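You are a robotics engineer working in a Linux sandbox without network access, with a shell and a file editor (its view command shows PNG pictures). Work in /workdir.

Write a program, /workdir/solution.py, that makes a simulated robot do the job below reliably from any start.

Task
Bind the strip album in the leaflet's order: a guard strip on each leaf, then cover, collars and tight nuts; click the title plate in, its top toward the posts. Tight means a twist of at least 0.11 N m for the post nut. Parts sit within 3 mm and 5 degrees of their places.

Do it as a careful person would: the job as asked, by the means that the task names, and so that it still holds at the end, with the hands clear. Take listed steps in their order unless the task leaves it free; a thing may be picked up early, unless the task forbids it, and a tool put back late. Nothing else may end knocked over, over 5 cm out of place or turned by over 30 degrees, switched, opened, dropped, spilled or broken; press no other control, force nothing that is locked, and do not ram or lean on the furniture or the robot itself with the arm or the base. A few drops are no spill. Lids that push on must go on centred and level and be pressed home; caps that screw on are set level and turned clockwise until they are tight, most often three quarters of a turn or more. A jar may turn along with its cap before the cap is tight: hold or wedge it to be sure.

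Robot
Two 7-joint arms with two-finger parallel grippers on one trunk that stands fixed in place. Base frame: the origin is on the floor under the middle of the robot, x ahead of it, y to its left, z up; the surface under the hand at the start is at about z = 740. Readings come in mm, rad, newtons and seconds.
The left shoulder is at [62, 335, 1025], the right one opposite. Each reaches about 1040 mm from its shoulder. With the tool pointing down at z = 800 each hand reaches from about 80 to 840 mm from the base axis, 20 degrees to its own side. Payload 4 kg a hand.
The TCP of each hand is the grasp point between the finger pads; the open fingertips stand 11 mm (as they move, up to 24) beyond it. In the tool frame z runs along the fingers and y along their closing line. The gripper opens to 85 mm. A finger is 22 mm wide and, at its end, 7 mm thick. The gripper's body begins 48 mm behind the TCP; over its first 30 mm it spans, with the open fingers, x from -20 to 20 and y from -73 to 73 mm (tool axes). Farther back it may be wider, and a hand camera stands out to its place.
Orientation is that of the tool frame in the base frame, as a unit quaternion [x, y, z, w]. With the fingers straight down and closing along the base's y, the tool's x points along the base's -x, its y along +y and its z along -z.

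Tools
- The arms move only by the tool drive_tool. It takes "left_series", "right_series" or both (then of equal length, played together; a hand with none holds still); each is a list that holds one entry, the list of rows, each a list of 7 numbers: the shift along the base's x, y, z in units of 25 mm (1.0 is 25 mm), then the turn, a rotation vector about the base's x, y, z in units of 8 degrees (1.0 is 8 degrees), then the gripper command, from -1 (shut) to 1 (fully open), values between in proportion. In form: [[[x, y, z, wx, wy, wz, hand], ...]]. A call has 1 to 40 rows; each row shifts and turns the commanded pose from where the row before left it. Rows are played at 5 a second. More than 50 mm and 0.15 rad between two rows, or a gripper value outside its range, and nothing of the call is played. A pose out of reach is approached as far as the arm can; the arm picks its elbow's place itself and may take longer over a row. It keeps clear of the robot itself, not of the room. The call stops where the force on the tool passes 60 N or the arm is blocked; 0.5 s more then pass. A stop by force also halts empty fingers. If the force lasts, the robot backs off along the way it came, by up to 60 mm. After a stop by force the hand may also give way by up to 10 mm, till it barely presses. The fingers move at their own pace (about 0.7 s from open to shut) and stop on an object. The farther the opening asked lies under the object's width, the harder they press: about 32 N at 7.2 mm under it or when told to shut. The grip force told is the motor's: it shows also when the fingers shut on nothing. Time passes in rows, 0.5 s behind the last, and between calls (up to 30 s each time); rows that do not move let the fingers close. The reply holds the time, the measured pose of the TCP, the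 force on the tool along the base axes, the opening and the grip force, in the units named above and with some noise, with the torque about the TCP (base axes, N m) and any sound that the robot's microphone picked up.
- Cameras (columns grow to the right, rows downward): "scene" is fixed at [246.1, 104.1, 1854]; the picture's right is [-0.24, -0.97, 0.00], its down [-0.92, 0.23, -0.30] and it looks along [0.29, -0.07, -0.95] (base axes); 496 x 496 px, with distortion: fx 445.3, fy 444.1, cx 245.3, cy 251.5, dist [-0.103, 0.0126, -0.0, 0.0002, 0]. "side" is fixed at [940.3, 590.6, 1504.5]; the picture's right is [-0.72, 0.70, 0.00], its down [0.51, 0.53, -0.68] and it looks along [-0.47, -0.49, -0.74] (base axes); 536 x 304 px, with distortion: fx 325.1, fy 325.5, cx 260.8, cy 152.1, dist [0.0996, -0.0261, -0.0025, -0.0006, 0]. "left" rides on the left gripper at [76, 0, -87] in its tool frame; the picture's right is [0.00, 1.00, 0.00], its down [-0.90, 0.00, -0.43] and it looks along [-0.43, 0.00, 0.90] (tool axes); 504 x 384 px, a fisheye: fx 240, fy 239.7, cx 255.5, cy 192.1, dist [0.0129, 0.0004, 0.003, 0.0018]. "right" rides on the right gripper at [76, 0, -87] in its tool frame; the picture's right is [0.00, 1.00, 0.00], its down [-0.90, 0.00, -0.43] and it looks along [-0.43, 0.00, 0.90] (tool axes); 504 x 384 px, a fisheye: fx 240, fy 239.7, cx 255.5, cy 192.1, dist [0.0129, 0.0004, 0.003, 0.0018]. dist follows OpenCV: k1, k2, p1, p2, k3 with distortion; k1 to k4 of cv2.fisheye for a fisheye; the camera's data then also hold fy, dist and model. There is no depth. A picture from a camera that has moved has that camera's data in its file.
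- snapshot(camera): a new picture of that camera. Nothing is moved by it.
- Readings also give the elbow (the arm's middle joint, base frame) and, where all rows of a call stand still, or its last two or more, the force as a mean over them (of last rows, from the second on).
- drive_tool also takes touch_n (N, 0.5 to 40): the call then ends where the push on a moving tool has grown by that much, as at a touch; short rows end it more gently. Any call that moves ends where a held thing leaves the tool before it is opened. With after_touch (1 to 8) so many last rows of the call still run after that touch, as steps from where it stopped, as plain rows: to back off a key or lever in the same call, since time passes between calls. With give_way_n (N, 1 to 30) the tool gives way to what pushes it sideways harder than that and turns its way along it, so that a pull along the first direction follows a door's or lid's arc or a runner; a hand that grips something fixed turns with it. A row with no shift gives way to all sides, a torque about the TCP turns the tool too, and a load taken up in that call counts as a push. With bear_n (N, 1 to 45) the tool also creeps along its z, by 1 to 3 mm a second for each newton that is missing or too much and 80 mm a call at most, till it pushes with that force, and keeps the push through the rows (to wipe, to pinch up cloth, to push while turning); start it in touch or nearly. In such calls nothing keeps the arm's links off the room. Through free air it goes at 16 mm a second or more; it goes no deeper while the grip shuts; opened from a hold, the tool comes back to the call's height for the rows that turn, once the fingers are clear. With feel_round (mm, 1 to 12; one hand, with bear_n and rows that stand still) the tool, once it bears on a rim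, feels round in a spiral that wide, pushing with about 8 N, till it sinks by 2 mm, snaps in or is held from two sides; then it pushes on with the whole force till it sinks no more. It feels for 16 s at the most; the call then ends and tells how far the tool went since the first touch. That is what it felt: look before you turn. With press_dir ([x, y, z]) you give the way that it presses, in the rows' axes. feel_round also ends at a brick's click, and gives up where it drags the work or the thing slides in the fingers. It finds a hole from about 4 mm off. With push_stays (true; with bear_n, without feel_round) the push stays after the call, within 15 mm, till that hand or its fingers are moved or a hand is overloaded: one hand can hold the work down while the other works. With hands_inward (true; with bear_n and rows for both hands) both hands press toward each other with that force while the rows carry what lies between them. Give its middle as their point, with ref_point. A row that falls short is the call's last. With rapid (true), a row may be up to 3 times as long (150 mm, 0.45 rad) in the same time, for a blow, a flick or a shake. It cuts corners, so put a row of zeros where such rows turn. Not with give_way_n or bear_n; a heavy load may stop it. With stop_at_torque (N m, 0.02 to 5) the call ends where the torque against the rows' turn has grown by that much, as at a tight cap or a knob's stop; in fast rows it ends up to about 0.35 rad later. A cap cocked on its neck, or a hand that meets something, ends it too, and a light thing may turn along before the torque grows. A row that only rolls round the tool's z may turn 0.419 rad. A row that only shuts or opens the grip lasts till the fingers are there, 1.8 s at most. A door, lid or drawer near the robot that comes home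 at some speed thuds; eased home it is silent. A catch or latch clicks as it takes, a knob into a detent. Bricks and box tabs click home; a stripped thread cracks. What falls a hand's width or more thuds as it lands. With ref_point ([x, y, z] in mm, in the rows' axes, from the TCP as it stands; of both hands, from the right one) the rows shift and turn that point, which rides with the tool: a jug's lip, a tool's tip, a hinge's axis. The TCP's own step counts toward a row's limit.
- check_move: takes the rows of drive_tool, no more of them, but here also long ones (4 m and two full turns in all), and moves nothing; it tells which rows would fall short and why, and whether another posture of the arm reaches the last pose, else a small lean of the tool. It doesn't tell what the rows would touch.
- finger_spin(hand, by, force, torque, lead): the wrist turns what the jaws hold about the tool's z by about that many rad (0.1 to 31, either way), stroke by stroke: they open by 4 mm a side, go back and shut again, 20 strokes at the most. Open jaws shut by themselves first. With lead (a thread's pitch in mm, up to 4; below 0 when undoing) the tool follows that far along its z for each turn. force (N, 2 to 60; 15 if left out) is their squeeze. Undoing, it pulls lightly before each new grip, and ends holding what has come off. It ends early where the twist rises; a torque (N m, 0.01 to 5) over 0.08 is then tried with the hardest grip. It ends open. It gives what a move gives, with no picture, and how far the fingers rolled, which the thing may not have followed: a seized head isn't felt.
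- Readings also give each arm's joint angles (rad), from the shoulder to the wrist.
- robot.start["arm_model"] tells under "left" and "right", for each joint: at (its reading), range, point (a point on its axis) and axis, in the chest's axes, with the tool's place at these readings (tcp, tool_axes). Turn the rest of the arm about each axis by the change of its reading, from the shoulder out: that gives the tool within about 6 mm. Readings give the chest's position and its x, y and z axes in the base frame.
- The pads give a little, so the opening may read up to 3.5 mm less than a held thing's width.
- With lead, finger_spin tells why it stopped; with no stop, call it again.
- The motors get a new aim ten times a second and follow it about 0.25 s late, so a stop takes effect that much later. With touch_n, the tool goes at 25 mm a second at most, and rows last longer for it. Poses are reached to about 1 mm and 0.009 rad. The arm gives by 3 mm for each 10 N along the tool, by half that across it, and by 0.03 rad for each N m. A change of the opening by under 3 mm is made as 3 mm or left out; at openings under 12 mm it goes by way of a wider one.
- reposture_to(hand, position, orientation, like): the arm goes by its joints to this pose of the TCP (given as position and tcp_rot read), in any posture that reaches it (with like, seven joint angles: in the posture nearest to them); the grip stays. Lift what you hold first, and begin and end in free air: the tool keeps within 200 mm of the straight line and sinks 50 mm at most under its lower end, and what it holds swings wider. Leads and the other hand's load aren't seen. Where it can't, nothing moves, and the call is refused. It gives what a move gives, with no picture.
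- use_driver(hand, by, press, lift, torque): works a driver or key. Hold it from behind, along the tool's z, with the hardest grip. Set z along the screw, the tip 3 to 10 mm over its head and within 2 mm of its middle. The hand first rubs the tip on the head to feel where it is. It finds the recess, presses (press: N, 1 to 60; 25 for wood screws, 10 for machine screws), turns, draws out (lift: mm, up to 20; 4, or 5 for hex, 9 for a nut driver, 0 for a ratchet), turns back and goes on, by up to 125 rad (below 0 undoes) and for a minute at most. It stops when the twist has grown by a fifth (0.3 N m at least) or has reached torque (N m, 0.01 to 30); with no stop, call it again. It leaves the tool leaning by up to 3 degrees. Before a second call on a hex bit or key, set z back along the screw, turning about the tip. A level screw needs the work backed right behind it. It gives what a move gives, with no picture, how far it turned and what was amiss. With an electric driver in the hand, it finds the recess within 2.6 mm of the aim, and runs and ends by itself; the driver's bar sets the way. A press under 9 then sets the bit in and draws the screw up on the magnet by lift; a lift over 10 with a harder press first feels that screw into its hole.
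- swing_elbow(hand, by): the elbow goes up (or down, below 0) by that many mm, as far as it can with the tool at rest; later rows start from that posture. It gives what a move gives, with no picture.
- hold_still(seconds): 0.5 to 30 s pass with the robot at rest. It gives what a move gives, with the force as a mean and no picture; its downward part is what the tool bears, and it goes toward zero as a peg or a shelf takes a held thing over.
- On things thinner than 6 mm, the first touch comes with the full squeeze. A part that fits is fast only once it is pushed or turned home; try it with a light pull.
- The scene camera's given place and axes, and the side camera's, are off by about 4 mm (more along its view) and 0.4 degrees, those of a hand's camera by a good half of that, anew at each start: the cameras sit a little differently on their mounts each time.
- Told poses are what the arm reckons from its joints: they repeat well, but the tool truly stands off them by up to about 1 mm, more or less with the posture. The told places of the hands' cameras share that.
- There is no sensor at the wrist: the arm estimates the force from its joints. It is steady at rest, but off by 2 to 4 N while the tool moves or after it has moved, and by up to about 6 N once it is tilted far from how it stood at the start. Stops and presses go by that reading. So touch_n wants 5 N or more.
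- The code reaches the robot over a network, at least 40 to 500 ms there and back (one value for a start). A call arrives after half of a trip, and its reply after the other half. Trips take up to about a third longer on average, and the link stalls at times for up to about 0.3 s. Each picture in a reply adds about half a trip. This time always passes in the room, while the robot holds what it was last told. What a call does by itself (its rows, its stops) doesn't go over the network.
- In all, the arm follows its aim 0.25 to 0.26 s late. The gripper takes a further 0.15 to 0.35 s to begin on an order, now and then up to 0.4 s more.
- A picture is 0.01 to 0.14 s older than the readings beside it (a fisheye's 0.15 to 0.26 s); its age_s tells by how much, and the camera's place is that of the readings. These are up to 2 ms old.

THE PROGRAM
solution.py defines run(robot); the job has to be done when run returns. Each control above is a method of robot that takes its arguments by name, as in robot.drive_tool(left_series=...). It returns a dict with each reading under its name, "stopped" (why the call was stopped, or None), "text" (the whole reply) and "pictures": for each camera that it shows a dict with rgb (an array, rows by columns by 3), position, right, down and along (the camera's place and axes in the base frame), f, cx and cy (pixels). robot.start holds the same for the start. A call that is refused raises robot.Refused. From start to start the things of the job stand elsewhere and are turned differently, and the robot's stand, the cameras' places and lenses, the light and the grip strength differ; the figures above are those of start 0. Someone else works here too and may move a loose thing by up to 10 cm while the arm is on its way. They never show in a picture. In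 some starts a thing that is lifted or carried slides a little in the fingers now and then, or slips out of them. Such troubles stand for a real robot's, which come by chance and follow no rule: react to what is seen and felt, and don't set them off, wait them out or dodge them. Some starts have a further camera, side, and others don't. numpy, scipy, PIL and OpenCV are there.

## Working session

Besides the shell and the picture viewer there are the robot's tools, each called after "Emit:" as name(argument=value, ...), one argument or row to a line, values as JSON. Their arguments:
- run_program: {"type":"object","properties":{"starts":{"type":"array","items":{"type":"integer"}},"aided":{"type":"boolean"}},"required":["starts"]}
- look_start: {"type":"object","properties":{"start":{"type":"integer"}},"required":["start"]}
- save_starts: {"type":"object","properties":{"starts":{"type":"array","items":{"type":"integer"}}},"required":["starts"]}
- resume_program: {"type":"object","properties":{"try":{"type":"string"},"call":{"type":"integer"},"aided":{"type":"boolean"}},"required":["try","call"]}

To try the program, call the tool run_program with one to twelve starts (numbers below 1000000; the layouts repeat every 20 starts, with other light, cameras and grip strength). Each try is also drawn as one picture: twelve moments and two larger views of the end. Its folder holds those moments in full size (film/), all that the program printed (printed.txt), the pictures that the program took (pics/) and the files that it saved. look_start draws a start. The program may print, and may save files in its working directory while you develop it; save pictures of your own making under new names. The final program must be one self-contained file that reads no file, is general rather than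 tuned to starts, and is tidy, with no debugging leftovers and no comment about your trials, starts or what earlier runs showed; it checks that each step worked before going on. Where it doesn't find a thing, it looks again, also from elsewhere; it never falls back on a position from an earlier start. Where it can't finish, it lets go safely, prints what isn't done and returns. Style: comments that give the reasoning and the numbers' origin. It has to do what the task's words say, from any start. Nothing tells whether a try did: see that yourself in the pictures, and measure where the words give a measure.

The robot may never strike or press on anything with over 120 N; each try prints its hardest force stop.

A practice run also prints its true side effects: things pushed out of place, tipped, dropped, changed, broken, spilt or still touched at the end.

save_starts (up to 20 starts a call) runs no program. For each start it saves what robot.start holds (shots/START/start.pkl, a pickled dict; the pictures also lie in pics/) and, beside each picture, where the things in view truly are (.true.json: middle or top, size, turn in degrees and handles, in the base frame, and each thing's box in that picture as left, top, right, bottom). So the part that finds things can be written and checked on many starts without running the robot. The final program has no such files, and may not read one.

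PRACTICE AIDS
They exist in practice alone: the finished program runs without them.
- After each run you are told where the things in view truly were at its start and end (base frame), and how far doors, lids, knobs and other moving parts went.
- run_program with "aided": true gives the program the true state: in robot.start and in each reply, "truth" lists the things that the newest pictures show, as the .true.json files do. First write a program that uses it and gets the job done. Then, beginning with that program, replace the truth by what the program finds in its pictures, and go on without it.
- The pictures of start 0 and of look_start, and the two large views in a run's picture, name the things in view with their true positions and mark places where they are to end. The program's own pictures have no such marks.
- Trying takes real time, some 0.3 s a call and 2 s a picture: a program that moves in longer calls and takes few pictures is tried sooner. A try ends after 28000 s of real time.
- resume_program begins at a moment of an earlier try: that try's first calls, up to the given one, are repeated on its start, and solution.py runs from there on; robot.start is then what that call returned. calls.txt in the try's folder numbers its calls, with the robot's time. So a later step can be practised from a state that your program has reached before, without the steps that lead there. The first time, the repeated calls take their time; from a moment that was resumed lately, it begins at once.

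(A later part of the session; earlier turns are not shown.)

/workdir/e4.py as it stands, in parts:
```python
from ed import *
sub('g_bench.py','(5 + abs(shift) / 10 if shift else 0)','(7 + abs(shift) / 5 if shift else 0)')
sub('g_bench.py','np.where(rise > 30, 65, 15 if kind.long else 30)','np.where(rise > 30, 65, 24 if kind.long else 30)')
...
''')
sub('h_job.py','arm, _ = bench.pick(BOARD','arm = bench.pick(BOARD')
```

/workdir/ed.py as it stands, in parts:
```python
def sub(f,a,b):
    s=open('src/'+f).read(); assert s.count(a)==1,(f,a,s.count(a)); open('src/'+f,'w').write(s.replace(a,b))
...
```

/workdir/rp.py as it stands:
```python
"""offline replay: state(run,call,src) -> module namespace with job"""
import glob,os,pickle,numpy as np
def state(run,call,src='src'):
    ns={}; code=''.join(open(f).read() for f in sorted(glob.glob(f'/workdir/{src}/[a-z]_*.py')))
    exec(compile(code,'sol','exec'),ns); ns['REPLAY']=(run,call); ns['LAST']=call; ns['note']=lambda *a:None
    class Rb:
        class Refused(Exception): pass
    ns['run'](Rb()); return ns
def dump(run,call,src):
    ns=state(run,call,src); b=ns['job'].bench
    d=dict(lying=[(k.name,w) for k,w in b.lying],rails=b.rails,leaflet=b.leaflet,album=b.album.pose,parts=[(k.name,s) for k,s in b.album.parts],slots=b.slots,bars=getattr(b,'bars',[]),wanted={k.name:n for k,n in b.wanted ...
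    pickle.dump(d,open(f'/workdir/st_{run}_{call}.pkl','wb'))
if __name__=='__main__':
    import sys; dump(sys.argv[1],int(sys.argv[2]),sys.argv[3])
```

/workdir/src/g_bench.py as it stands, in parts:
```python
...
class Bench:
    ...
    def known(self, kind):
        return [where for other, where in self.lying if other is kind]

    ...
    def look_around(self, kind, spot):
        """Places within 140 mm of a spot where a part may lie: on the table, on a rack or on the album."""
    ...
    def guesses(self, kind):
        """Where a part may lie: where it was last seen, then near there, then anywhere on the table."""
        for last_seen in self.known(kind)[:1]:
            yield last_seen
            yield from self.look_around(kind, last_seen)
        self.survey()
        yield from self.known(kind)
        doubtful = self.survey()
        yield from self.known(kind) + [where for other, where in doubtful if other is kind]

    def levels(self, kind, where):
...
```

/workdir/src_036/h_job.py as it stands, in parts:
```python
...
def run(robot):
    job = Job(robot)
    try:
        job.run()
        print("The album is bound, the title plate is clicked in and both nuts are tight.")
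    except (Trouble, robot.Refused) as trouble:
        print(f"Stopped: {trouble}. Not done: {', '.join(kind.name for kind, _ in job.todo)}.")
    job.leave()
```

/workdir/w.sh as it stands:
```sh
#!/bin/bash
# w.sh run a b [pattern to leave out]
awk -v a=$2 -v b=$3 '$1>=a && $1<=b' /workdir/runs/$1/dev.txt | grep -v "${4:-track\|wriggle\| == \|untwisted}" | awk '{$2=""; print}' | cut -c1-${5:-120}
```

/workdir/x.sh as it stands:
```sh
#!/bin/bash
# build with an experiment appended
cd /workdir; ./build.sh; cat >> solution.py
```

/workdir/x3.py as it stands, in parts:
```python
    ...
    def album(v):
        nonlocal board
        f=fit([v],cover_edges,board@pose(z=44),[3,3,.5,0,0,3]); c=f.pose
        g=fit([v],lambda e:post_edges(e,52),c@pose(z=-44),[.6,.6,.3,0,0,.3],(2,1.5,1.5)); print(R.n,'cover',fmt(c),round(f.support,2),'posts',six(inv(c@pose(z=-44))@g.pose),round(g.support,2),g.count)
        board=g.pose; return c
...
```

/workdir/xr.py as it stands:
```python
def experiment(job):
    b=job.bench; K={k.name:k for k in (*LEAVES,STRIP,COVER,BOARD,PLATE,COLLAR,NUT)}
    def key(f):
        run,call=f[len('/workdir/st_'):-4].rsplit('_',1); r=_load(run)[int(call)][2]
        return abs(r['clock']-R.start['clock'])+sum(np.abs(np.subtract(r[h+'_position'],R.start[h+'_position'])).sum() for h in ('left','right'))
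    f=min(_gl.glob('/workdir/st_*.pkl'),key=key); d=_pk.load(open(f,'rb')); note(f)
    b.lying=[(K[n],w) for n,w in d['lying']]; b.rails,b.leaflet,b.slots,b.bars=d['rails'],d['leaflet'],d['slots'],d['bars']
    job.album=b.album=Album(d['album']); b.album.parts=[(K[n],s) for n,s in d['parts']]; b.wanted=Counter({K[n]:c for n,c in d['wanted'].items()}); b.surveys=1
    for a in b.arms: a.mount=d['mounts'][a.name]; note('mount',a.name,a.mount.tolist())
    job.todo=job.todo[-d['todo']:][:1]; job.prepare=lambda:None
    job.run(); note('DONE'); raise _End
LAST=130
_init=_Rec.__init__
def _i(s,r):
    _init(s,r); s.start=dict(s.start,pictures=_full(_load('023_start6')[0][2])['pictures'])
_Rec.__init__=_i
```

```bash
cd /workdir && sed -i "s|    exec(compile(code,'sol','exec'),ns); ns\['REPLAY'\]|    code+=open(os.environ['X']).read() if 'X' in os.environ else ''\n    exec(compile(code,'sol','exec'),ns); ns['REPLAY']|" rp.py && mkdir -p /tmp/rp && cd /tmp/rp && (X=/workdir/xd.py python /workdir/rp.py 036_start64 47 src_036; X=/workdir/xd.py python /workdir/rp.py 036_start61 312 src_036); cd /workdir; ls st_036*; ./x.sh < xr.py
```

```text
st_036_start61_312.pkl
st_036_start64_47.pkl
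1874 solution.py
```

Emit:
resume_program(
  try="036_start64",
  call=47,
  aided=true,
)

```text
start 64: the program ran to its end; ended at 210 s after 31 calls; force stops 0; side effects: none; picture: runs/037_start64/film.png
truly, at the start (base frame, mm): album back board middle [534.0, 25.0, 773.0], turned -105.0 degrees; yellow album leaf middle [513.0, -155.0, 753.0], turned -98.0 degrees; guard strip middle [370.0, 399.0, 752.0], turned -90.0 degrees; blue album leaf middle [393.0, 205.0, 753.0], turned -87.0 degrees; guard strip middle [415.0, 399.0, 752.0], turned -90.0 degrees; red album leaf middle [427.0, -142.0, 753.0], turned -98.0 degrees; guard strip middle [460.0, 399.0, 752.0], turned -90.0 degrees; green album leaf middle [567.0, 214.0, 753.0], turned -87.0 degrees; guard strip middle [505.0, 399.0, 752.0], turned -90.0 degrees; orange album leaf middle [341.0, -129.0, 753.0], turned -98.0 degrees; guard strip middle [550.0, 399.0, 752.0], turned -90.0 degrees; purple album leaf middle [480.0, 209.0, 753.0], turned -87.0 degrees; guard strip middle [595.0, 400.0, 752.0], turned -90.0 degrees; album cover middle [642.0, -377.0, 753.0], turned -114.0 degrees; post collar middle [624.0, 33.0, 743.0], turned 175.0 degrees; post collar middle [374.0, 47.0, 743.0], turned 146.0 degrees
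truly, at the end (base frame, mm): album back board middle [534.0, 24.0, 773.0], turned -105.0 degrees; yellow album leaf middle [534.0, 24.0, 751.0], turned -105.0 degrees; guard strip middle [370.0, 399.0, 752.0], turned -90.0 degrees; blue album leaf middle [393.0, 205.0, 753.0], turned -87.0 degrees; guard strip middle [415.0, 399.0, 752.0], turned -90.0 degrees; red album leaf middle [426.0, -142.0, 753.0], turned -99.0 degrees; guard strip middle [460.0, 399.0, 752.0], turned -90.0 degrees; green album leaf middle [567.0, 214.0, 753.0], turned -87.0 degrees; guard strip middle [505.0, 399.0, 752.0], turned -90.0 degrees; orange album leaf middle [340.0, -129.0, 753.0], turned -99.0 degrees; guard strip middle [550.0, 399.0, 752.0], turned -90.0 degrees; purple album leaf middle [480.0, 209.0, 753.0], turned -87.0 degrees; guard strip middle [595.0, 400.0, 752.0], turned -90.0 degrees; album cover middle [642.0, -377.0, 753.0], turned -114.0 degrees; post collar middle [624.0, 33.0, 743.0], turned 175.0 degrees; post collar middle [374.0, 47.0, 743.0], turned 146.0 degrees
```

```bash
cd /workdir; r=$(ls -td runs/* | head -1); echo $r; ./w.sh $(basename $r) 1 200 "mount\|untwisted" 150
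```

```text
runs/037_start64
2  measure yellow leaf [541.2 27.6 759.5 y74.6 t8.8] 0.5 281
2  leaning yellow leaf [535.6 23.9 787.5 y-105.3 t25.1] 0.97 265
2  plan right [531.7 25.0 800.5 y-105.3 t17.1] [-0.1 1.9 13.4 -8.0 -0.2 -0.0] 0.5 66.0
4  measure yellow leaf [535.7 24.0 787.9 y-105.3 t25.6] 0.9 285
4  agree [535.7 24.0 787.9 y-105.3 t25.6] 0.2
4  plan right [531.8 25.0 800.8 y-105.3 t17.6] [-0.1 1.9 13.4 -8.0 -0.4 -0.0] -0.5 66.0
6  feel right [-0.2 -0.1 -0.4 -0.1 -0.2 0.2] False
7  grip right yellow leaf 56.0 [-0.3 0.0 -13.2 8.1 0.5 -0.2]
7  set down yellow leaf [519.8 -156.5 763.1 y-98.8 t8.2]
9  feel right [0.2 -0.5 3.2 -0.3 0.0 -0.1] True
10  plan right [509.3 -154.8 775.9 y-99.1 t0.0] [0.0 -8.9 22.7 0.3 0.0 -0.0] 0.2 48.5
13  measure yellow leaf [518.7 -156.9 749.6 y-98.9 t0.3] 1.0 286
13  plan right [524.2 -157.7 761.2 y-98.9 t0.0] [0.0 5.5 11.5 0.0 0.0 -0.0] -0.8 77.0
15  measure yellow leaf [518.9 -156.9 750.2 y-99.0 t0.3] 1.0 285
15  agree [518.8 -156.9 749.9 y-98.9 t0.0] 0.1
15  plan right [524.3 -157.8 761.4 y-98.9 t0.0] [0.0 5.5 11.5 0.0 0.0 -0.0] -0.8 77.0
17  feel right [-0.3 -0.0 -0.5 -0.0 0.2 0.0] False
18  grip right yellow leaf 55.6 [0.4 0.0 -11.4 0.0 0.0 0.0]
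20  load [-0.2 0.5 0.6 -1.2 -0.0 -0.0] 0.9 55.6
20  measure back board [534.7 23.6 740.0 y-105.2 t0.0] 0.96 183
20  track [0.7 0.3 -0.0 0.0 0.0 -0.2] posts [0.0 -0.0 0.0 0.0 0.0 -0.0] 0.96 206
22  load [-0.2 -0.0 -0.1 -0.1 -0.3 -0.0] 0.9 55.6
25  load [-0.0 0.0 0.1 0.0 0.1 0.0] 0.85 55.6
25  entered 60.2
26  wriggle [-0.5 -0.4 0.7 0.0 0.1 -0.1]
27  feel right [0.2 -0.5 0.8 0.0 0.1 -0.1] False
31  measure yellow leaf [534.3 23.4 748.0 y-105.3 t1.5] 0.98 287
31  track [0.3 -0.3 -0.0 0.0 0.0 -0.1] posts [-0.4 -0.2 0.0 0.0 0.0 -0.0] 0.93 149
31  DONE
```

```bash
cd /workdir && python - <<'E'
from ed import *
sub('g_bench.py','''"""Where a part may lie: where it was last seen, then near there, then anywhere on the table."""''','''"""Where a part may lie: where it was last seen, near there, anywhere on the table, or on the album."""''')
sub('g_bench.py','''        yield from self.known(kind)
        doubtful''','''        yield from self.known(kind)
        if self.album:
            yield from self.look_around(kind, self.album.pose)
        doubtful''')
E
./x.sh < xr.py; cat src/a_geo.py src/b_view.py src/c_edges.py
```

```text
1876 solution.py
"""Binds the strip album: leaves and guard strips, cover, title plate, collars and nuts."""
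import copy
import itertools
from collections import Counter, namedtuple
from contextlib import suppress
from functools import partial

import cv2
import numpy as np
from scipy.optimize import linear_sum_assignment
from scipy.spatial.transform import Rotation

# Lengths are in mm and angles in degrees. A pose is a 4 x 4 matrix in the base frame.
TABLE = 740.0
RAIL = 10.0
POSTS = ((-50.0, 20.0), (50.0, 20.0))
POST_R, SHOULDER, POST_TOP = 2.5, 57.5, 65.5
HOLE_R = 3.2
UP = np.array([0.0, 0.0, 1.0])


# ---------------------------------------------------------------- poses

def pose(x=0.0, y=0.0, z=0.0, yaw=0.0):
    return twist([x, y, z, 0, 0, yaw])


def twist(six):
    """The pose given by a shift and a rotation vector."""
    out = np.eye(4)
    out[:3, :3] = cv2.Rodrigues(np.radians(np.array(six[3:], float)))[0]
    out[:3, 3] = six[:3]
    return out


def untwist(t):
    return np.r_[t[:3, 3], Rotation.from_matrix(t[:3, :3]).as_rotvec(degrees=True)]


def inv(t):
    return np.linalg.inv(t)


def apply(t, points):
    return np.asarray(points, float) @ t[:3, :3].T + t[:3, 3]


def wrap(angle):
    return (angle + 180.0) % 360.0 - 180.0


def yaw_of(t):
    """Taken from the y axis, which stays level when a part or the tool pitches."""
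    return np.degrees(np.arctan2(-t[0, 1], t[1, 1]))


def tilt_of(t):
    return np.degrees(np.arccos(min(1.0, abs(t[2, 2]))))


def at_height(t, z):
    out = t.copy()
    out[2, 3] = z
    return out


def levelled(t, z=None):
    return pose(*t[:2, 3], t[2, 3] if z is None else z, yaw_of(t))


def apart(a, b):
    return np.hypot(*(a[:2, 3] - b[:2, 3]))


def plane(where, half, step):
    """A grid of points on the x-y plane of a pose, with its rows along y."""
    nx, ny = (int(round(h / step)) for h in half)
    y, x = np.mgrid[-ny:ny + 1, -nx:nx + 1] * float(step)
    return apply(where, np.dstack([x, y, 0 * x]))


def outside(points, where, size):
    """How far points are from a box that stands centred on a pose; negative inside it.
    A size without a height gives the distance from the footprint."""
    local = apply(inv(where), points) - (0, 0, size[-1] / 2)
    over = np.abs(local[..., :len(size)]) - np.array(size) / 2
    return np.linalg.norm(np.maximum(over, 0), axis=-1) + np.minimum(over.max(-1), 0)


DOWN = twist([0, 0, 0, 0, 180, 0])
FLIP = pose(yaw=180)


# ---------------------------------------------------------------- pictures

def reach(gap):
    """How far the fingertips stand beyond the TCP. They swing on 57.5 mm links:
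    11 mm when open, 20 at a gap of 56 and 24.5 when nearly shut."""
    return np.sqrt(57.5 ** 2 - (gap / 2 - 5.6) ** 2) - 33.0


class View:
    """A picture with its camera's geometry."""

    def __init__(self, picture):
        self.rgb = np.asarray(picture["rgb"], np.float32)
        self.focal = np.array([picture["f"], picture.get("fy", picture["f"])])
        self.centre = np.array([picture["cx"], picture["cy"]])
        self.dist = np.r_[np.asarray(picture.get("dist", []), float), np.zeros(5)]
        self.fisheye = picture.get("model") == "fisheye"
        axes = np.array([picture["right"], picture["down"], picture["along"]], float).T
        self.pose = twist([*picture["position"], *Rotation.from_matrix(axes).as_rotvec(degrees=True)])
        self.hand, self.blockers = None, []
        self.clear = np.zeros(self.rgb.shape[:2], np.uint8)
        self.clear[3:-3, 3:-3] = 1

    def project(self, points, camera=None):
        c = apply(inv(self.pose if camera is None else camera), points)
        k = self.dist
        if self.fisheye:
            r = np.hypot(c[..., 0], c[..., 1]) + 1e-9
            t = np.arctan2(r, c[..., 2])
            q = t * t
            xy = c[..., :2] * (t * (1 + q * (k[0] + q * (k[1] + q * (k[2] + q * k[3])))) / r)[..., None]
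        else:
            a, b = np.moveaxis(np.clip(c[..., :2] / np.maximum(c[..., 2:], 1.0), -1.3, 1.3), -1, 0)
            q = a * a + b * b
            s = 1 + q * (k[0] + q * (k[1] + q * k[4]))
            xy = np.stack([a * s + 2 * k[2] * a * b + k[3] * (q + 2 * a * a),
                           b * s + 2 * k[3] * a * b + k[2] * (q + 2 * b * b)], -1)
        return xy * self.focal + self.centre

    def ride(self, hand, mount, gap):
        """Puts the camera on a hand and masks the gripper and the fisheye's dark corners."""
        self.hand, self.pose = hand, hand @ mount
        rows, cols = self.clear.shape
        v, u = np.mgrid[:rows, :cols]
        self.clear[np.hypot(u - self.centre[0], v - self.centre[1]) > 1.08 * self.focal[0]] = 0
        tip, y = reach(gap), gap / 2
        solids = [[(12, y - .7, tip + 1), (12, y + 8.5, tip + 1), (12, y - .7, tip - 39), (12, y + 20, tip - 39)],
                  [(15, y + 3, tip - 36), (15, y + 39, tip - 41), (15, 76, -56), (15, 60, -80), (15, 12, -80)],
                  [(20, y + 1, tip - 42), (20, y + 16, tip - 42), (20, 6, -80), (20, 22, -80)],
                  [(22, 0, -53), (22, 40, -53), (38, 0, -84), (38, 40, -84)]]
        for solid, side in itertools.product(solids, (1, -1)):
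            corners = [(s * a, side * b, c) for a, b, c in solid for s in (1, -1)]
            hull = cv2.convexHull(self.project(apply(hand @ DOWN, corners)).round().astype(np.int32))
            cv2.fillConvexPoly(self.clear, hull, 0)
        return self

    def toned(self, tone):
        """The view in shades of grey, as given by one of the tone functions."""
        out = copy.copy(self)
        out.rgb = np.dstack([np.clip(tone(*np.moveaxis(self.rgb, 2, 0)), 0, 255)] * 3)
        return out

    def sample(self, uv):
        flat = uv.reshape(len(uv), -1, 2).astype(np.float32)
        colour = cv2.remap(self.rgb, flat[..., 0], flat[..., 1], cv2.INTER_CUBIC)
        return np.clip(colour, 0, 255).reshape(*uv.shape[:-1], 3)

    def sees(self, points, uv=None):
        """Which points are in the picture and not behind the gripper or a known box."""
        uv = self.project(points) if uv is None else uv
        pixel = np.clip(uv.round().astype(int), 0, np.array(self.clear.shape[::-1]) - 1)
        ok = self.clear[pixel[..., 1], pixel[..., 0]] > 0
        for where, size in self.blockers:
            ok &= ~behind_box(apply(inv(where), points), apply(inv(where), self.pose[:3, 3]), size, 1.2)
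        return ok

    def plan(self, where, half, step):
        """The picture redrawn on the x-y plane of a pose (rows along its y), and where that is valid."""
        points = plane(where, half, step)
        uv = self.project(points)
        return self.sample(uv), self.sees(points, uv)


def behind_box(points, eye, size, margin):
    """Whether a box that stands centred on z = 0 lies between the points and the eye."""
    high = np.array([size[0] / 2 + margin, size[1] / 2 + margin, size[2]])
    ray = eye - points + 1e-9
    a, b = (high * (-1, -1, 0) - points) / ray, (high - points) / ray
    leaves = np.maximum(a, b).min(-1)
    return (np.minimum(a, b).max(-1) < leaves) & (leaves > 0)


def brass(red, green, blue):
    """Brass mirrors the room, so its brightness is patchy, but its lack of blue is even."""
    return 300 * (1.3 * green - 0.3 * red - blue) / (green + 20)


def gleam(red, green, blue):
    """Brass together with the white glare on it, which has more blue than the surroundings."""
    return np.minimum(160, brass(red, green, blue) + 2 * np.maximum(0, blue - cv2.medianBlur(np.uint8(blue), 75)))


def white(red, green, blue):
    """White differs most from wood in blue, which is also the last colour to wash out."""
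    return blue


def black(red, green, blue):
    """Black plastic shines grey at some angles, so it is told by being neither bright nor warm."""
    return 200 - 0.4 * red - 0.8 * (red - blue)


def paper(red, green, blue):
    """Paper in shade is no brighter than the wood, but it is less warm."""
    return 400 * blue / (red + 20) - 150


def chroma(red, green, blue):
    """Colour without brightness: the logarithms of red and of blue over green."""
    return np.stack([np.log((red + 8) / (green + 8)), np.log((blue + 8) / (green + 8))], -1)


def toward(colour):
    """The tone that rises from the table's wood toward a colour."""
    a, b = map(float, np.array(colour) / np.hypot(*colour))
    return lambda red, green, blue: 80 + a * (red - green) + b * (blue - green)


# ---------------------------------------------------------------- edge models
# A model maps the camera's place in a part's frame to rows of edge samples. Shade is +1
# where the outside must be the brighter side, -1 for the darker and 0 for either.
POINT, OUT, ALONG, SHADE = slice(0, 3), slice(3, 6), slice(6, 9), 9


def segment(a, b, outward, shade=0, pitch=3.0):
    a, b = np.array(a, float), np.array(b, float)
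    length = np.linalg.norm(b - a)
    s = np.linspace(1.2, length - 1.2, max(2, int(length / pitch)))[:, None] / length
    return np.hstack([a + s * (b - a), np.tile([*outward, *(b - a) / length, shade], (len(s), 1))])


def rectangle(half_x, y0, y1, z, shade=0):
    """Ends are sampled more densely than sides: they alone fix the lengthwise place."""
    return np.vstack([segment((-half_x, y0, z), (half_x, y0, z), (0, -1, 0), shade),
                      segment((-half_x, y1, z), (half_x, y1, z), (0, 1, 0), shade),
                      segment((-half_x, y0, z), (-half_x, y1, z), (-1, 0, 0), shade, 1.8),
                      segment((half_x, y0, z), (half_x, y1, z), (1, 0, 0), shade, 1.8)])


def ring(x, y, z, radius, shade=0, count=16):
    a = (np.arange(count) + 0.5) * 2 * np.pi / count
    out = np.c_[np.cos(a), np.sin(a), 0 * a]
    return np.c_[(x, y, z) + radius * out, out, np.cross(UP, out), 0 * a + shade]


def facing(edges, eye):
    """How wide a wall 1 mm high below each edge looks from the eye; negative if it faces away."""
    to_eye = eye - edges[:, POINT]
    return (to_eye * edges[:, OUT]).sum(1) / np.abs(to_eye[:, 2])


def outline(edges, height, eye):
    """A prism's silhouette: the lower edge where the wall faces the eye, else the upper one."""
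    out = edges.copy()
    out[facing(edges, eye) > 0, 2] -= height
    return out


def bore(x, y, z, depth, eye, shade=0):
    """A hole's rim, without the side where its wall shows and blurs into the top face."""
    rim = ring(x, y, z, HOLE_R, shade, 20)
    return rim[-facing(rim, eye) * depth < 0.9]


def flanks(x, y, z0, z1, radius, eye):
    """The two silhouette lines of an upright cylinder."""
    to_eye = np.array([eye[0] - x, eye[1] - y, 0.0])
    far = np.linalg.norm(to_eye)
    if far < 4 * radius:
        return np.zeros((0, 10))
    lean, lines = radius / far, []
    for side in (1, -1):
        out = (lean * to_eye + side * np.sqrt(1 - lean ** 2) * np.cross(UP, to_eye)) / far
        lines.append(segment((x, y, z0) + radius * out, (x, y, z1) + radius * out, out, 0, 1.8))
    return np.vstack(lines)


# ---------------------------------------------------------------- fitting edge models

class Fit:
    """A fitted pose; support is the share of the visible edge samples that the picture bears out."""

    def __init__(self, where, support, count, fix=None):
        self.pose, self.support, self.count, self.fix = where, support, count, fix


def find_edges(view, camera, where, model, span):
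    """Searches span pixels across each visible edge sample. Gives the samples, the pixels
    found, the normals, each edge's polarity, and which searches found anything."""
    edges = model(apply(inv(where), camera[:3, 3]))
    edges = edges[view.sees(apply(where, edges[:, POINT]))]
    if not len(edges):
        return np.zeros((0, 3)), np.zeros((0, 2)), np.zeros((0, 2)), np.zeros(0), np.zeros(0, bool)
    uv, out, along = (view.project(apply(where, edges[:, POINT] + 0.05 * step), camera)
                      for step in (0, edges[:, OUT], edges[:, ALONG]))
    along = (along - uv) / (np.linalg.norm(along - uv, axis=1)[:, None] + 1e-12)
    normal = along[:, ::-1] * (1, -1)
    normal *= np.sign((normal * (out - uv)).sum(1))[:, None]
    s = np.arange(-span - 1.0, span + 1.01, 0.25)
    line = uv[:, None] + s[:, None] * normal[:, None]
    colour = sum(view.sample(line + k * along[:, None]) for k in (-1.2, 0, 1.2)) / 3
    rise, s = colour[:, 6:] - colour[:, :-6], s[3:-3]
    polarity = np.sign(rise @ (0.2, 0.7, 0.1))
    # Contrast counts relative to the brightness at that place, so shade does not hide an edge.
    strength = np.linalg.norm(rise, axis=2) / np.sqrt(colour.mean((1, 2)) + 20)[:, None]
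    a, b, c = strength[:, :-2], strength[:, 1:-1], strength[:, 2:]
    peak = (b >= a) & (b > c) & (b > 0.9) & (polarity[:, 1:-1] * edges[:, SHADE, None] >= 0)
    best = (peak * b / (1 + (s[1:-1] / span) ** 2)).argmax(1)
    row = np.arange(len(uv))
    a, b, c = a[row, best], b[row, best], c[row, best]
    offset = s[best + 1] + 0.125 * np.clip((a - c) / (a - 2 * b + c - 1e-9), -1, 1)
    return edges[:, POINT], uv + offset[:, None] * normal, normal, polarity[row, best + 1], peak.any(1)


def fit(views, model, guess, sigma, spans=(4, 3, 2, 1.5), mount_sigma=(0,) * 6):
    """Robust least squares of a model's edges on pictures. sigma tells how far the part may be
    from the guess, along and about its own axes; mount_sigma does so for the camera's mount.
    One more unknown takes up bloom: blur shifts every edge toward its dark side."""
    sigma = np.r_[sigma, mount_sigma, 0.4]
    free, x = np.flatnonzero(sigma), np.zeros(13)

    def residuals(x):
        where, fix = guess @ twist(x[:6]), twist(x[6:12])
        return np.concatenate([((view.project(apply(where, p), view.pose @ fix) - uv) * n).sum(1) - x[12] * sign
                               for view, (p, uv, n, sign, _) in zip(views, found)])

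    for span in spans:
        found = [find_edges(v, v.pose @ twist(x[6:12]), guess @ twist(x[:6]), model, span) for v in views]
        ok = np.concatenate([f[4] for f in found])
        if ok.sum() < 6:
            return Fit(guess, 0.0, len(ok))
        r = residuals(x)
        slope = np.array([(residuals(x + 1e-3 * np.eye(13)[i]) - r) * 1e3 for i in free]).T
        for scale in span * np.array([0.7, 0.5, 0.35, 0.3, 0.3]):
            w = 2.0 * ok / (1 + (r / scale) ** 2) ** 2
            step = np.linalg.solve(slope.T @ (slope * w[:, None]) + np.diag(sigma[free] ** -2.0),
                                   -slope.T @ (w * r) - x[free] / sigma[free] ** 2)
            x[free] += step
            r = r + slope @ step
    good = np.split(ok & (np.abs(r) < 0.7), np.cumsum([len(f[4]) for f in found])[:-1])
    support = min(g.sum() / max(len(g), 8) for g in good)
    return Fit(guess @ twist(x[:6]), support, len(ok), twist(x[6:12]))


def edge_field(view, where, half, step, tone):
    """Edges on a plane as vectors whose length levels off at 1, so that an outline counts by how
    complete it is, not by its contrast. Without a tone, the angles are doubled to drop the polarity."""
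    image, valid = (view.toned(tone) if tone else view).plan(where, half, step)
    image = cv2.GaussianBlur(image, (0, 0), 0.7)
    gx, gy = (cv2.Sobel(image, cv2.CV_32F, i, 1 - i) / 8 for i in (1, 0))
    power = (gx * gx + gy * gy).sum(2)
    if tone:
        field = -np.dstack([gx[..., 0], gy[..., 0]]) * np.sqrt(3 * power)[..., None]
        faint = 60.0
    else:
        field = np.dstack([(gx * gx - gy * gy).sum(2), 2 * (gx * gy).sum(2)])
        faint = 0.3 * (cv2.blur(image.mean(2), (7, 7)) + 20)
    field *= (cv2.erode(np.uint8(valid), np.ones((3, 3))) / (power + faint))[..., None]
    return cv2.GaussianBlur(field, (0, 0), 0.6)


def score_map(view, edges, where, half, turns, step, tone=None):
    """For each place within half of a pose: how well level edges match there, and at which turn."""
    radius = int(np.hypot(edges[:, 0], edges[:, 1]).max() / step) + 2
    field = edge_field(view, where @ pose(z=edges[:, 2].max()), np.add(half, radius * step), step, tone)
    best = turn = None
    for angle in turns:
        cell = (apply(pose(yaw=angle), edges[:, POINT])[:, :2] / step).round().astype(int) + radius
        phase = (1 if tone else 2) * (np.arctan2(edges[:, 4], edges[:, 3]) + np.radians(angle))
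        template = np.zeros((2 * radius + 1, 2 * radius + 1, 2), np.float32)
        np.add.at(template, (cell[:, 1], cell[:, 0]), np.c_[np.cos(phase), np.sin(phase)] / len(edges))
        score = cv2.matchTemplate(field, template, cv2.TM_CCORR)
        if best is None:
            best, turn = score, np.full(score.shape, float(angle))
        turn[score > best] = angle
        best = np.maximum(best, score)
    return best, turn


def peak(score, turn, where, step):
    """The highest score of a map and its pose."""
    row, col = np.unravel_index(score.argmax(), score.shape)
    return score[row, col], where @ pose((col - score.shape[1] // 2) * step, (row - score.shape[0] // 2) * step,
                                         0, turn[row, col])
```

Emit:
resume_program(
  try="036_start61",
  call=312,
  aided=true,
)

```text
start 61: the program ran to its end; ended at 694 s after 46 calls; force stops 0; side effects: none; picture: runs/038_start61/film.png
truly, at the start (base frame, mm): album back board middle [490.0, -70.0, 773.0], turned -119.0 degrees; yellow album leaf middle [684.0, -258.0, 753.0], turned -89.0 degrees; guard strip middle [449.0, 303.0, 752.0], turned -90.0 degrees; blue album leaf middle [502.0, 124.0, 753.0], turned -103.0 degrees; guard strip middle [494.0, 303.0, 752.0], turned -90.0 degrees; red album leaf middle [597.0, -260.0, 753.0], turned -89.0 degrees; guard strip middle [539.0, 303.0, 752.0], turned -90.0 degrees; green album leaf middle [671.0, 83.0, 753.0], turned -103.0 degrees; guard strip middle [584.0, 303.0, 752.0], turned -90.0 degrees; orange album leaf middle [510.0, -262.0, 753.0], turned -89.0 degrees; guard strip middle [629.0, 303.0, 752.0], turned -90.0 degrees; purple album leaf middle [586.0, 104.0, 753.0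], turned -103.0 degrees; guard strip middle [674.0, 303.0, 752.0], turned -90.0 degrees; album cover middle [498.0, -459.0, 753.0], turned -105.0 degrees; post collar middle [353.0, 279.0, 743.0], turned -127.0 degrees; post collar middle [639.0, -25.0, 743.0], turned -99.0 degrees
truly, at the end (base frame, mm): album back board middle [491.0, -68.0, 773.0], turned -118.0 degrees; yellow album leaf middle [491.0, -69.0, 751.0], turned -118.0 degrees; guard strip middle [508.0, -78.0, 752.0], turned -118.0 degrees; blue album leaf middle [491.0, -68.0, 757.0], turned -118.0 degrees; guard strip middle [508.0, -78.0, 764.0], turned -118.0 degrees; red album leaf middle [491.0, -69.0, 763.0], turned -118.0 degrees; guard strip middle [508.0, -78.0, 758.0], turned -118.0 degrees; green album leaf middle [491.0, -69.0, 769.0], turned -118.0 degrees; guard strip middle [508.0, -78.0, 770.0], turned -118.0 degrees; orange album leaf middle [491.0, -68.0, 775.0], turned -118.0 degrees; guard strip middle [509.0, -77.0, 776.0], turned -118.0 degrees; purple album leaf middle [492.0, -68.0, 781.0], turned -118.0 degrees; guard strip middle [509.0, -78.0, 782.0], turned -118.0 degrees; album cover middle [491.0, -69.0, 788.0], turned -118.0 degrees; post collar middle [353.0, 279.0, 743.0], turned -127.0 degrees; post collar middle [639.0, -25.0, 743.0], turned -99.0 degrees
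```

```bash
cd /workdir; r=$(ls -td runs/* | head -1); echo $r; ./w.sh $(basename $r) 1 200 "mount\|untwisted" 150
```

```text
runs/038_start61
3  measure cover [441.2 -110.6 789.8 y-117.2 t4.2] 0.28 193
3  leaning cover [450.4 -132.5 751.4 y58.0 t18.6] 0.32 241
9  around cover [(0.57, '[454.2 -153.0 784.0 y-108.5 t0.0]'), (0.52, '[441.4 -170.0 750.0 y72.0 t0.0]'), (0.11, '[485.4 -62.0 750.0 y63.0 t0.0]'), (0.
9  plan right [454.2 -153.0 801.0 y-108.5 t0.0] [0.0 0.0 17.0 0.0 0.0 0.0] -0.2 68.0
11  measure cover [458.4 -145.1 787.3 y-119.3 t8.4] 0.38 245
11  leaning cover [442.8 -178.2 772.7 y-113.4 t26.2] 0.93 244
11  plan right [442.8 -178.2 789.7 y-113.4 t0.0] [-7.5 0.0 15.2 -0.1 -26.2 -0.0] -1.3 68.0
13  measure cover [442.8 -178.5 772.7 y-113.7 t25.9] 0.89 243
13  agree [442.8 -178.5 772.7 y-113.7 t25.9] 0.3
13  plan right [442.8 -178.5 789.5 y-113.7 t0.0] [-7.3 0.1 15.1 -0.4 -25.9 -0.1] -1.4 68.0
15  feel right [-0.2 0.5 -0.1 -0.2 0.1 -0.3] False
16  grip right cover 58.0 [0.0 0.0 -16.6 0.1 25.7 0.2]
16  set down cover [594.0 -252.8 765.0 y-90.2 t25.7]
18  feel right [1.5 -0.2 1.0 -0.0 -0.1 0.1] False
19  plan right [593.7 -261.0 767.5 y-89.9 t0.0] [0.0 -0.0 16.0 0.1 0.1 -0.0] -0.4 68.0
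21  measure cover [593.9 -259.5 749.7 y-90.0 t0.1] 0.97 250
21  plan right [594.0 -259.5 765.9 y-90.0 t0.0] [-0.0 0.0 16.0 0.0 0.0 -0.0] -0.4 68.0
23  measure cover [593.9 -259.2 750.1 y-89.8 t0.4] 0.98 247
23  agree [593.8 -259.3 750.1 y-89.8 t0.0] 0.2
23  plan right [593.8 -259.3 766.2 y-89.8 t0.0] [0.0 0.0 16.0 0.0 0.0 -0.0] -0.4 68.0
25  feel right [-0.5 0.2 0.4 0.1 -0.1 0.0] False
26  grip right cover 58.0 [0.4 0.0 -16.8 0.0 0.0 0.0]
28  load [-0.5 0.1 0.3 0.7 -0.0 -0.0] 0.93 58.0
28  measure guard strip [508.3 -77.2 780.0 y-117.4 t0.0] 0.95 107
28  track [-0.2 0.9 0.0 0.0 0.0 0.1] posts [-0.1 -0.1 -0.0 0.0 0.0 -0.1] 0.87 60
30  load [-0.4 -0.0 0.1 -0.0 -0.1 0.0] 0.89 58.0
33  load [-0.4 0.0 0.4 -0.7 0.1 0.0] 0.89 58.0
33  entered 60.4
34  wriggle [0.5 -0.1 4.0 0.4 -0.1 -0.2]
35  feel right [0.6 -0.2 10.4 0.5 -0.2 -0.3] True
37  wriggle [-0.6 0.3 4.8 0.3 -0.0 0.1]
38  feel right [-0.0 0.1 10.2 0.6 0.1 -0.1] True
40  wriggle [-0.3 0.4 1.0 -0.0 -0.0 -0.0]
41  feel right [-0.5 0.4 1.7 -0.0 -0.0 -0.0] False
43  astray right [-0.7 0.2 1.5 0. -0. -0. ]
46  measure cover [490.9 -67.8 785.6 y-117.7 t0.3] 0.89 246
46  track [0.2 0.3 0.4 0.0 0.0 -0.2] posts [0.2 0.0 0.0 0.0 0.0 -0.1] 0.74 70
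46  DONE
```

```bash
cd /workdir && python - <<'E'
from ed import *
sub('h_job.py','except (Trouble, robot.Refused) as trouble:','except (Trouble, robot.Refused, ValueError, cv2.error) as trouble:')
E
./build.sh; rm -rf src_039; cp -r src src_039; df -h /workdir | tail -1
```

```text
1876 solution.py
/dev/vda        252G   11G   71G  14% /
```

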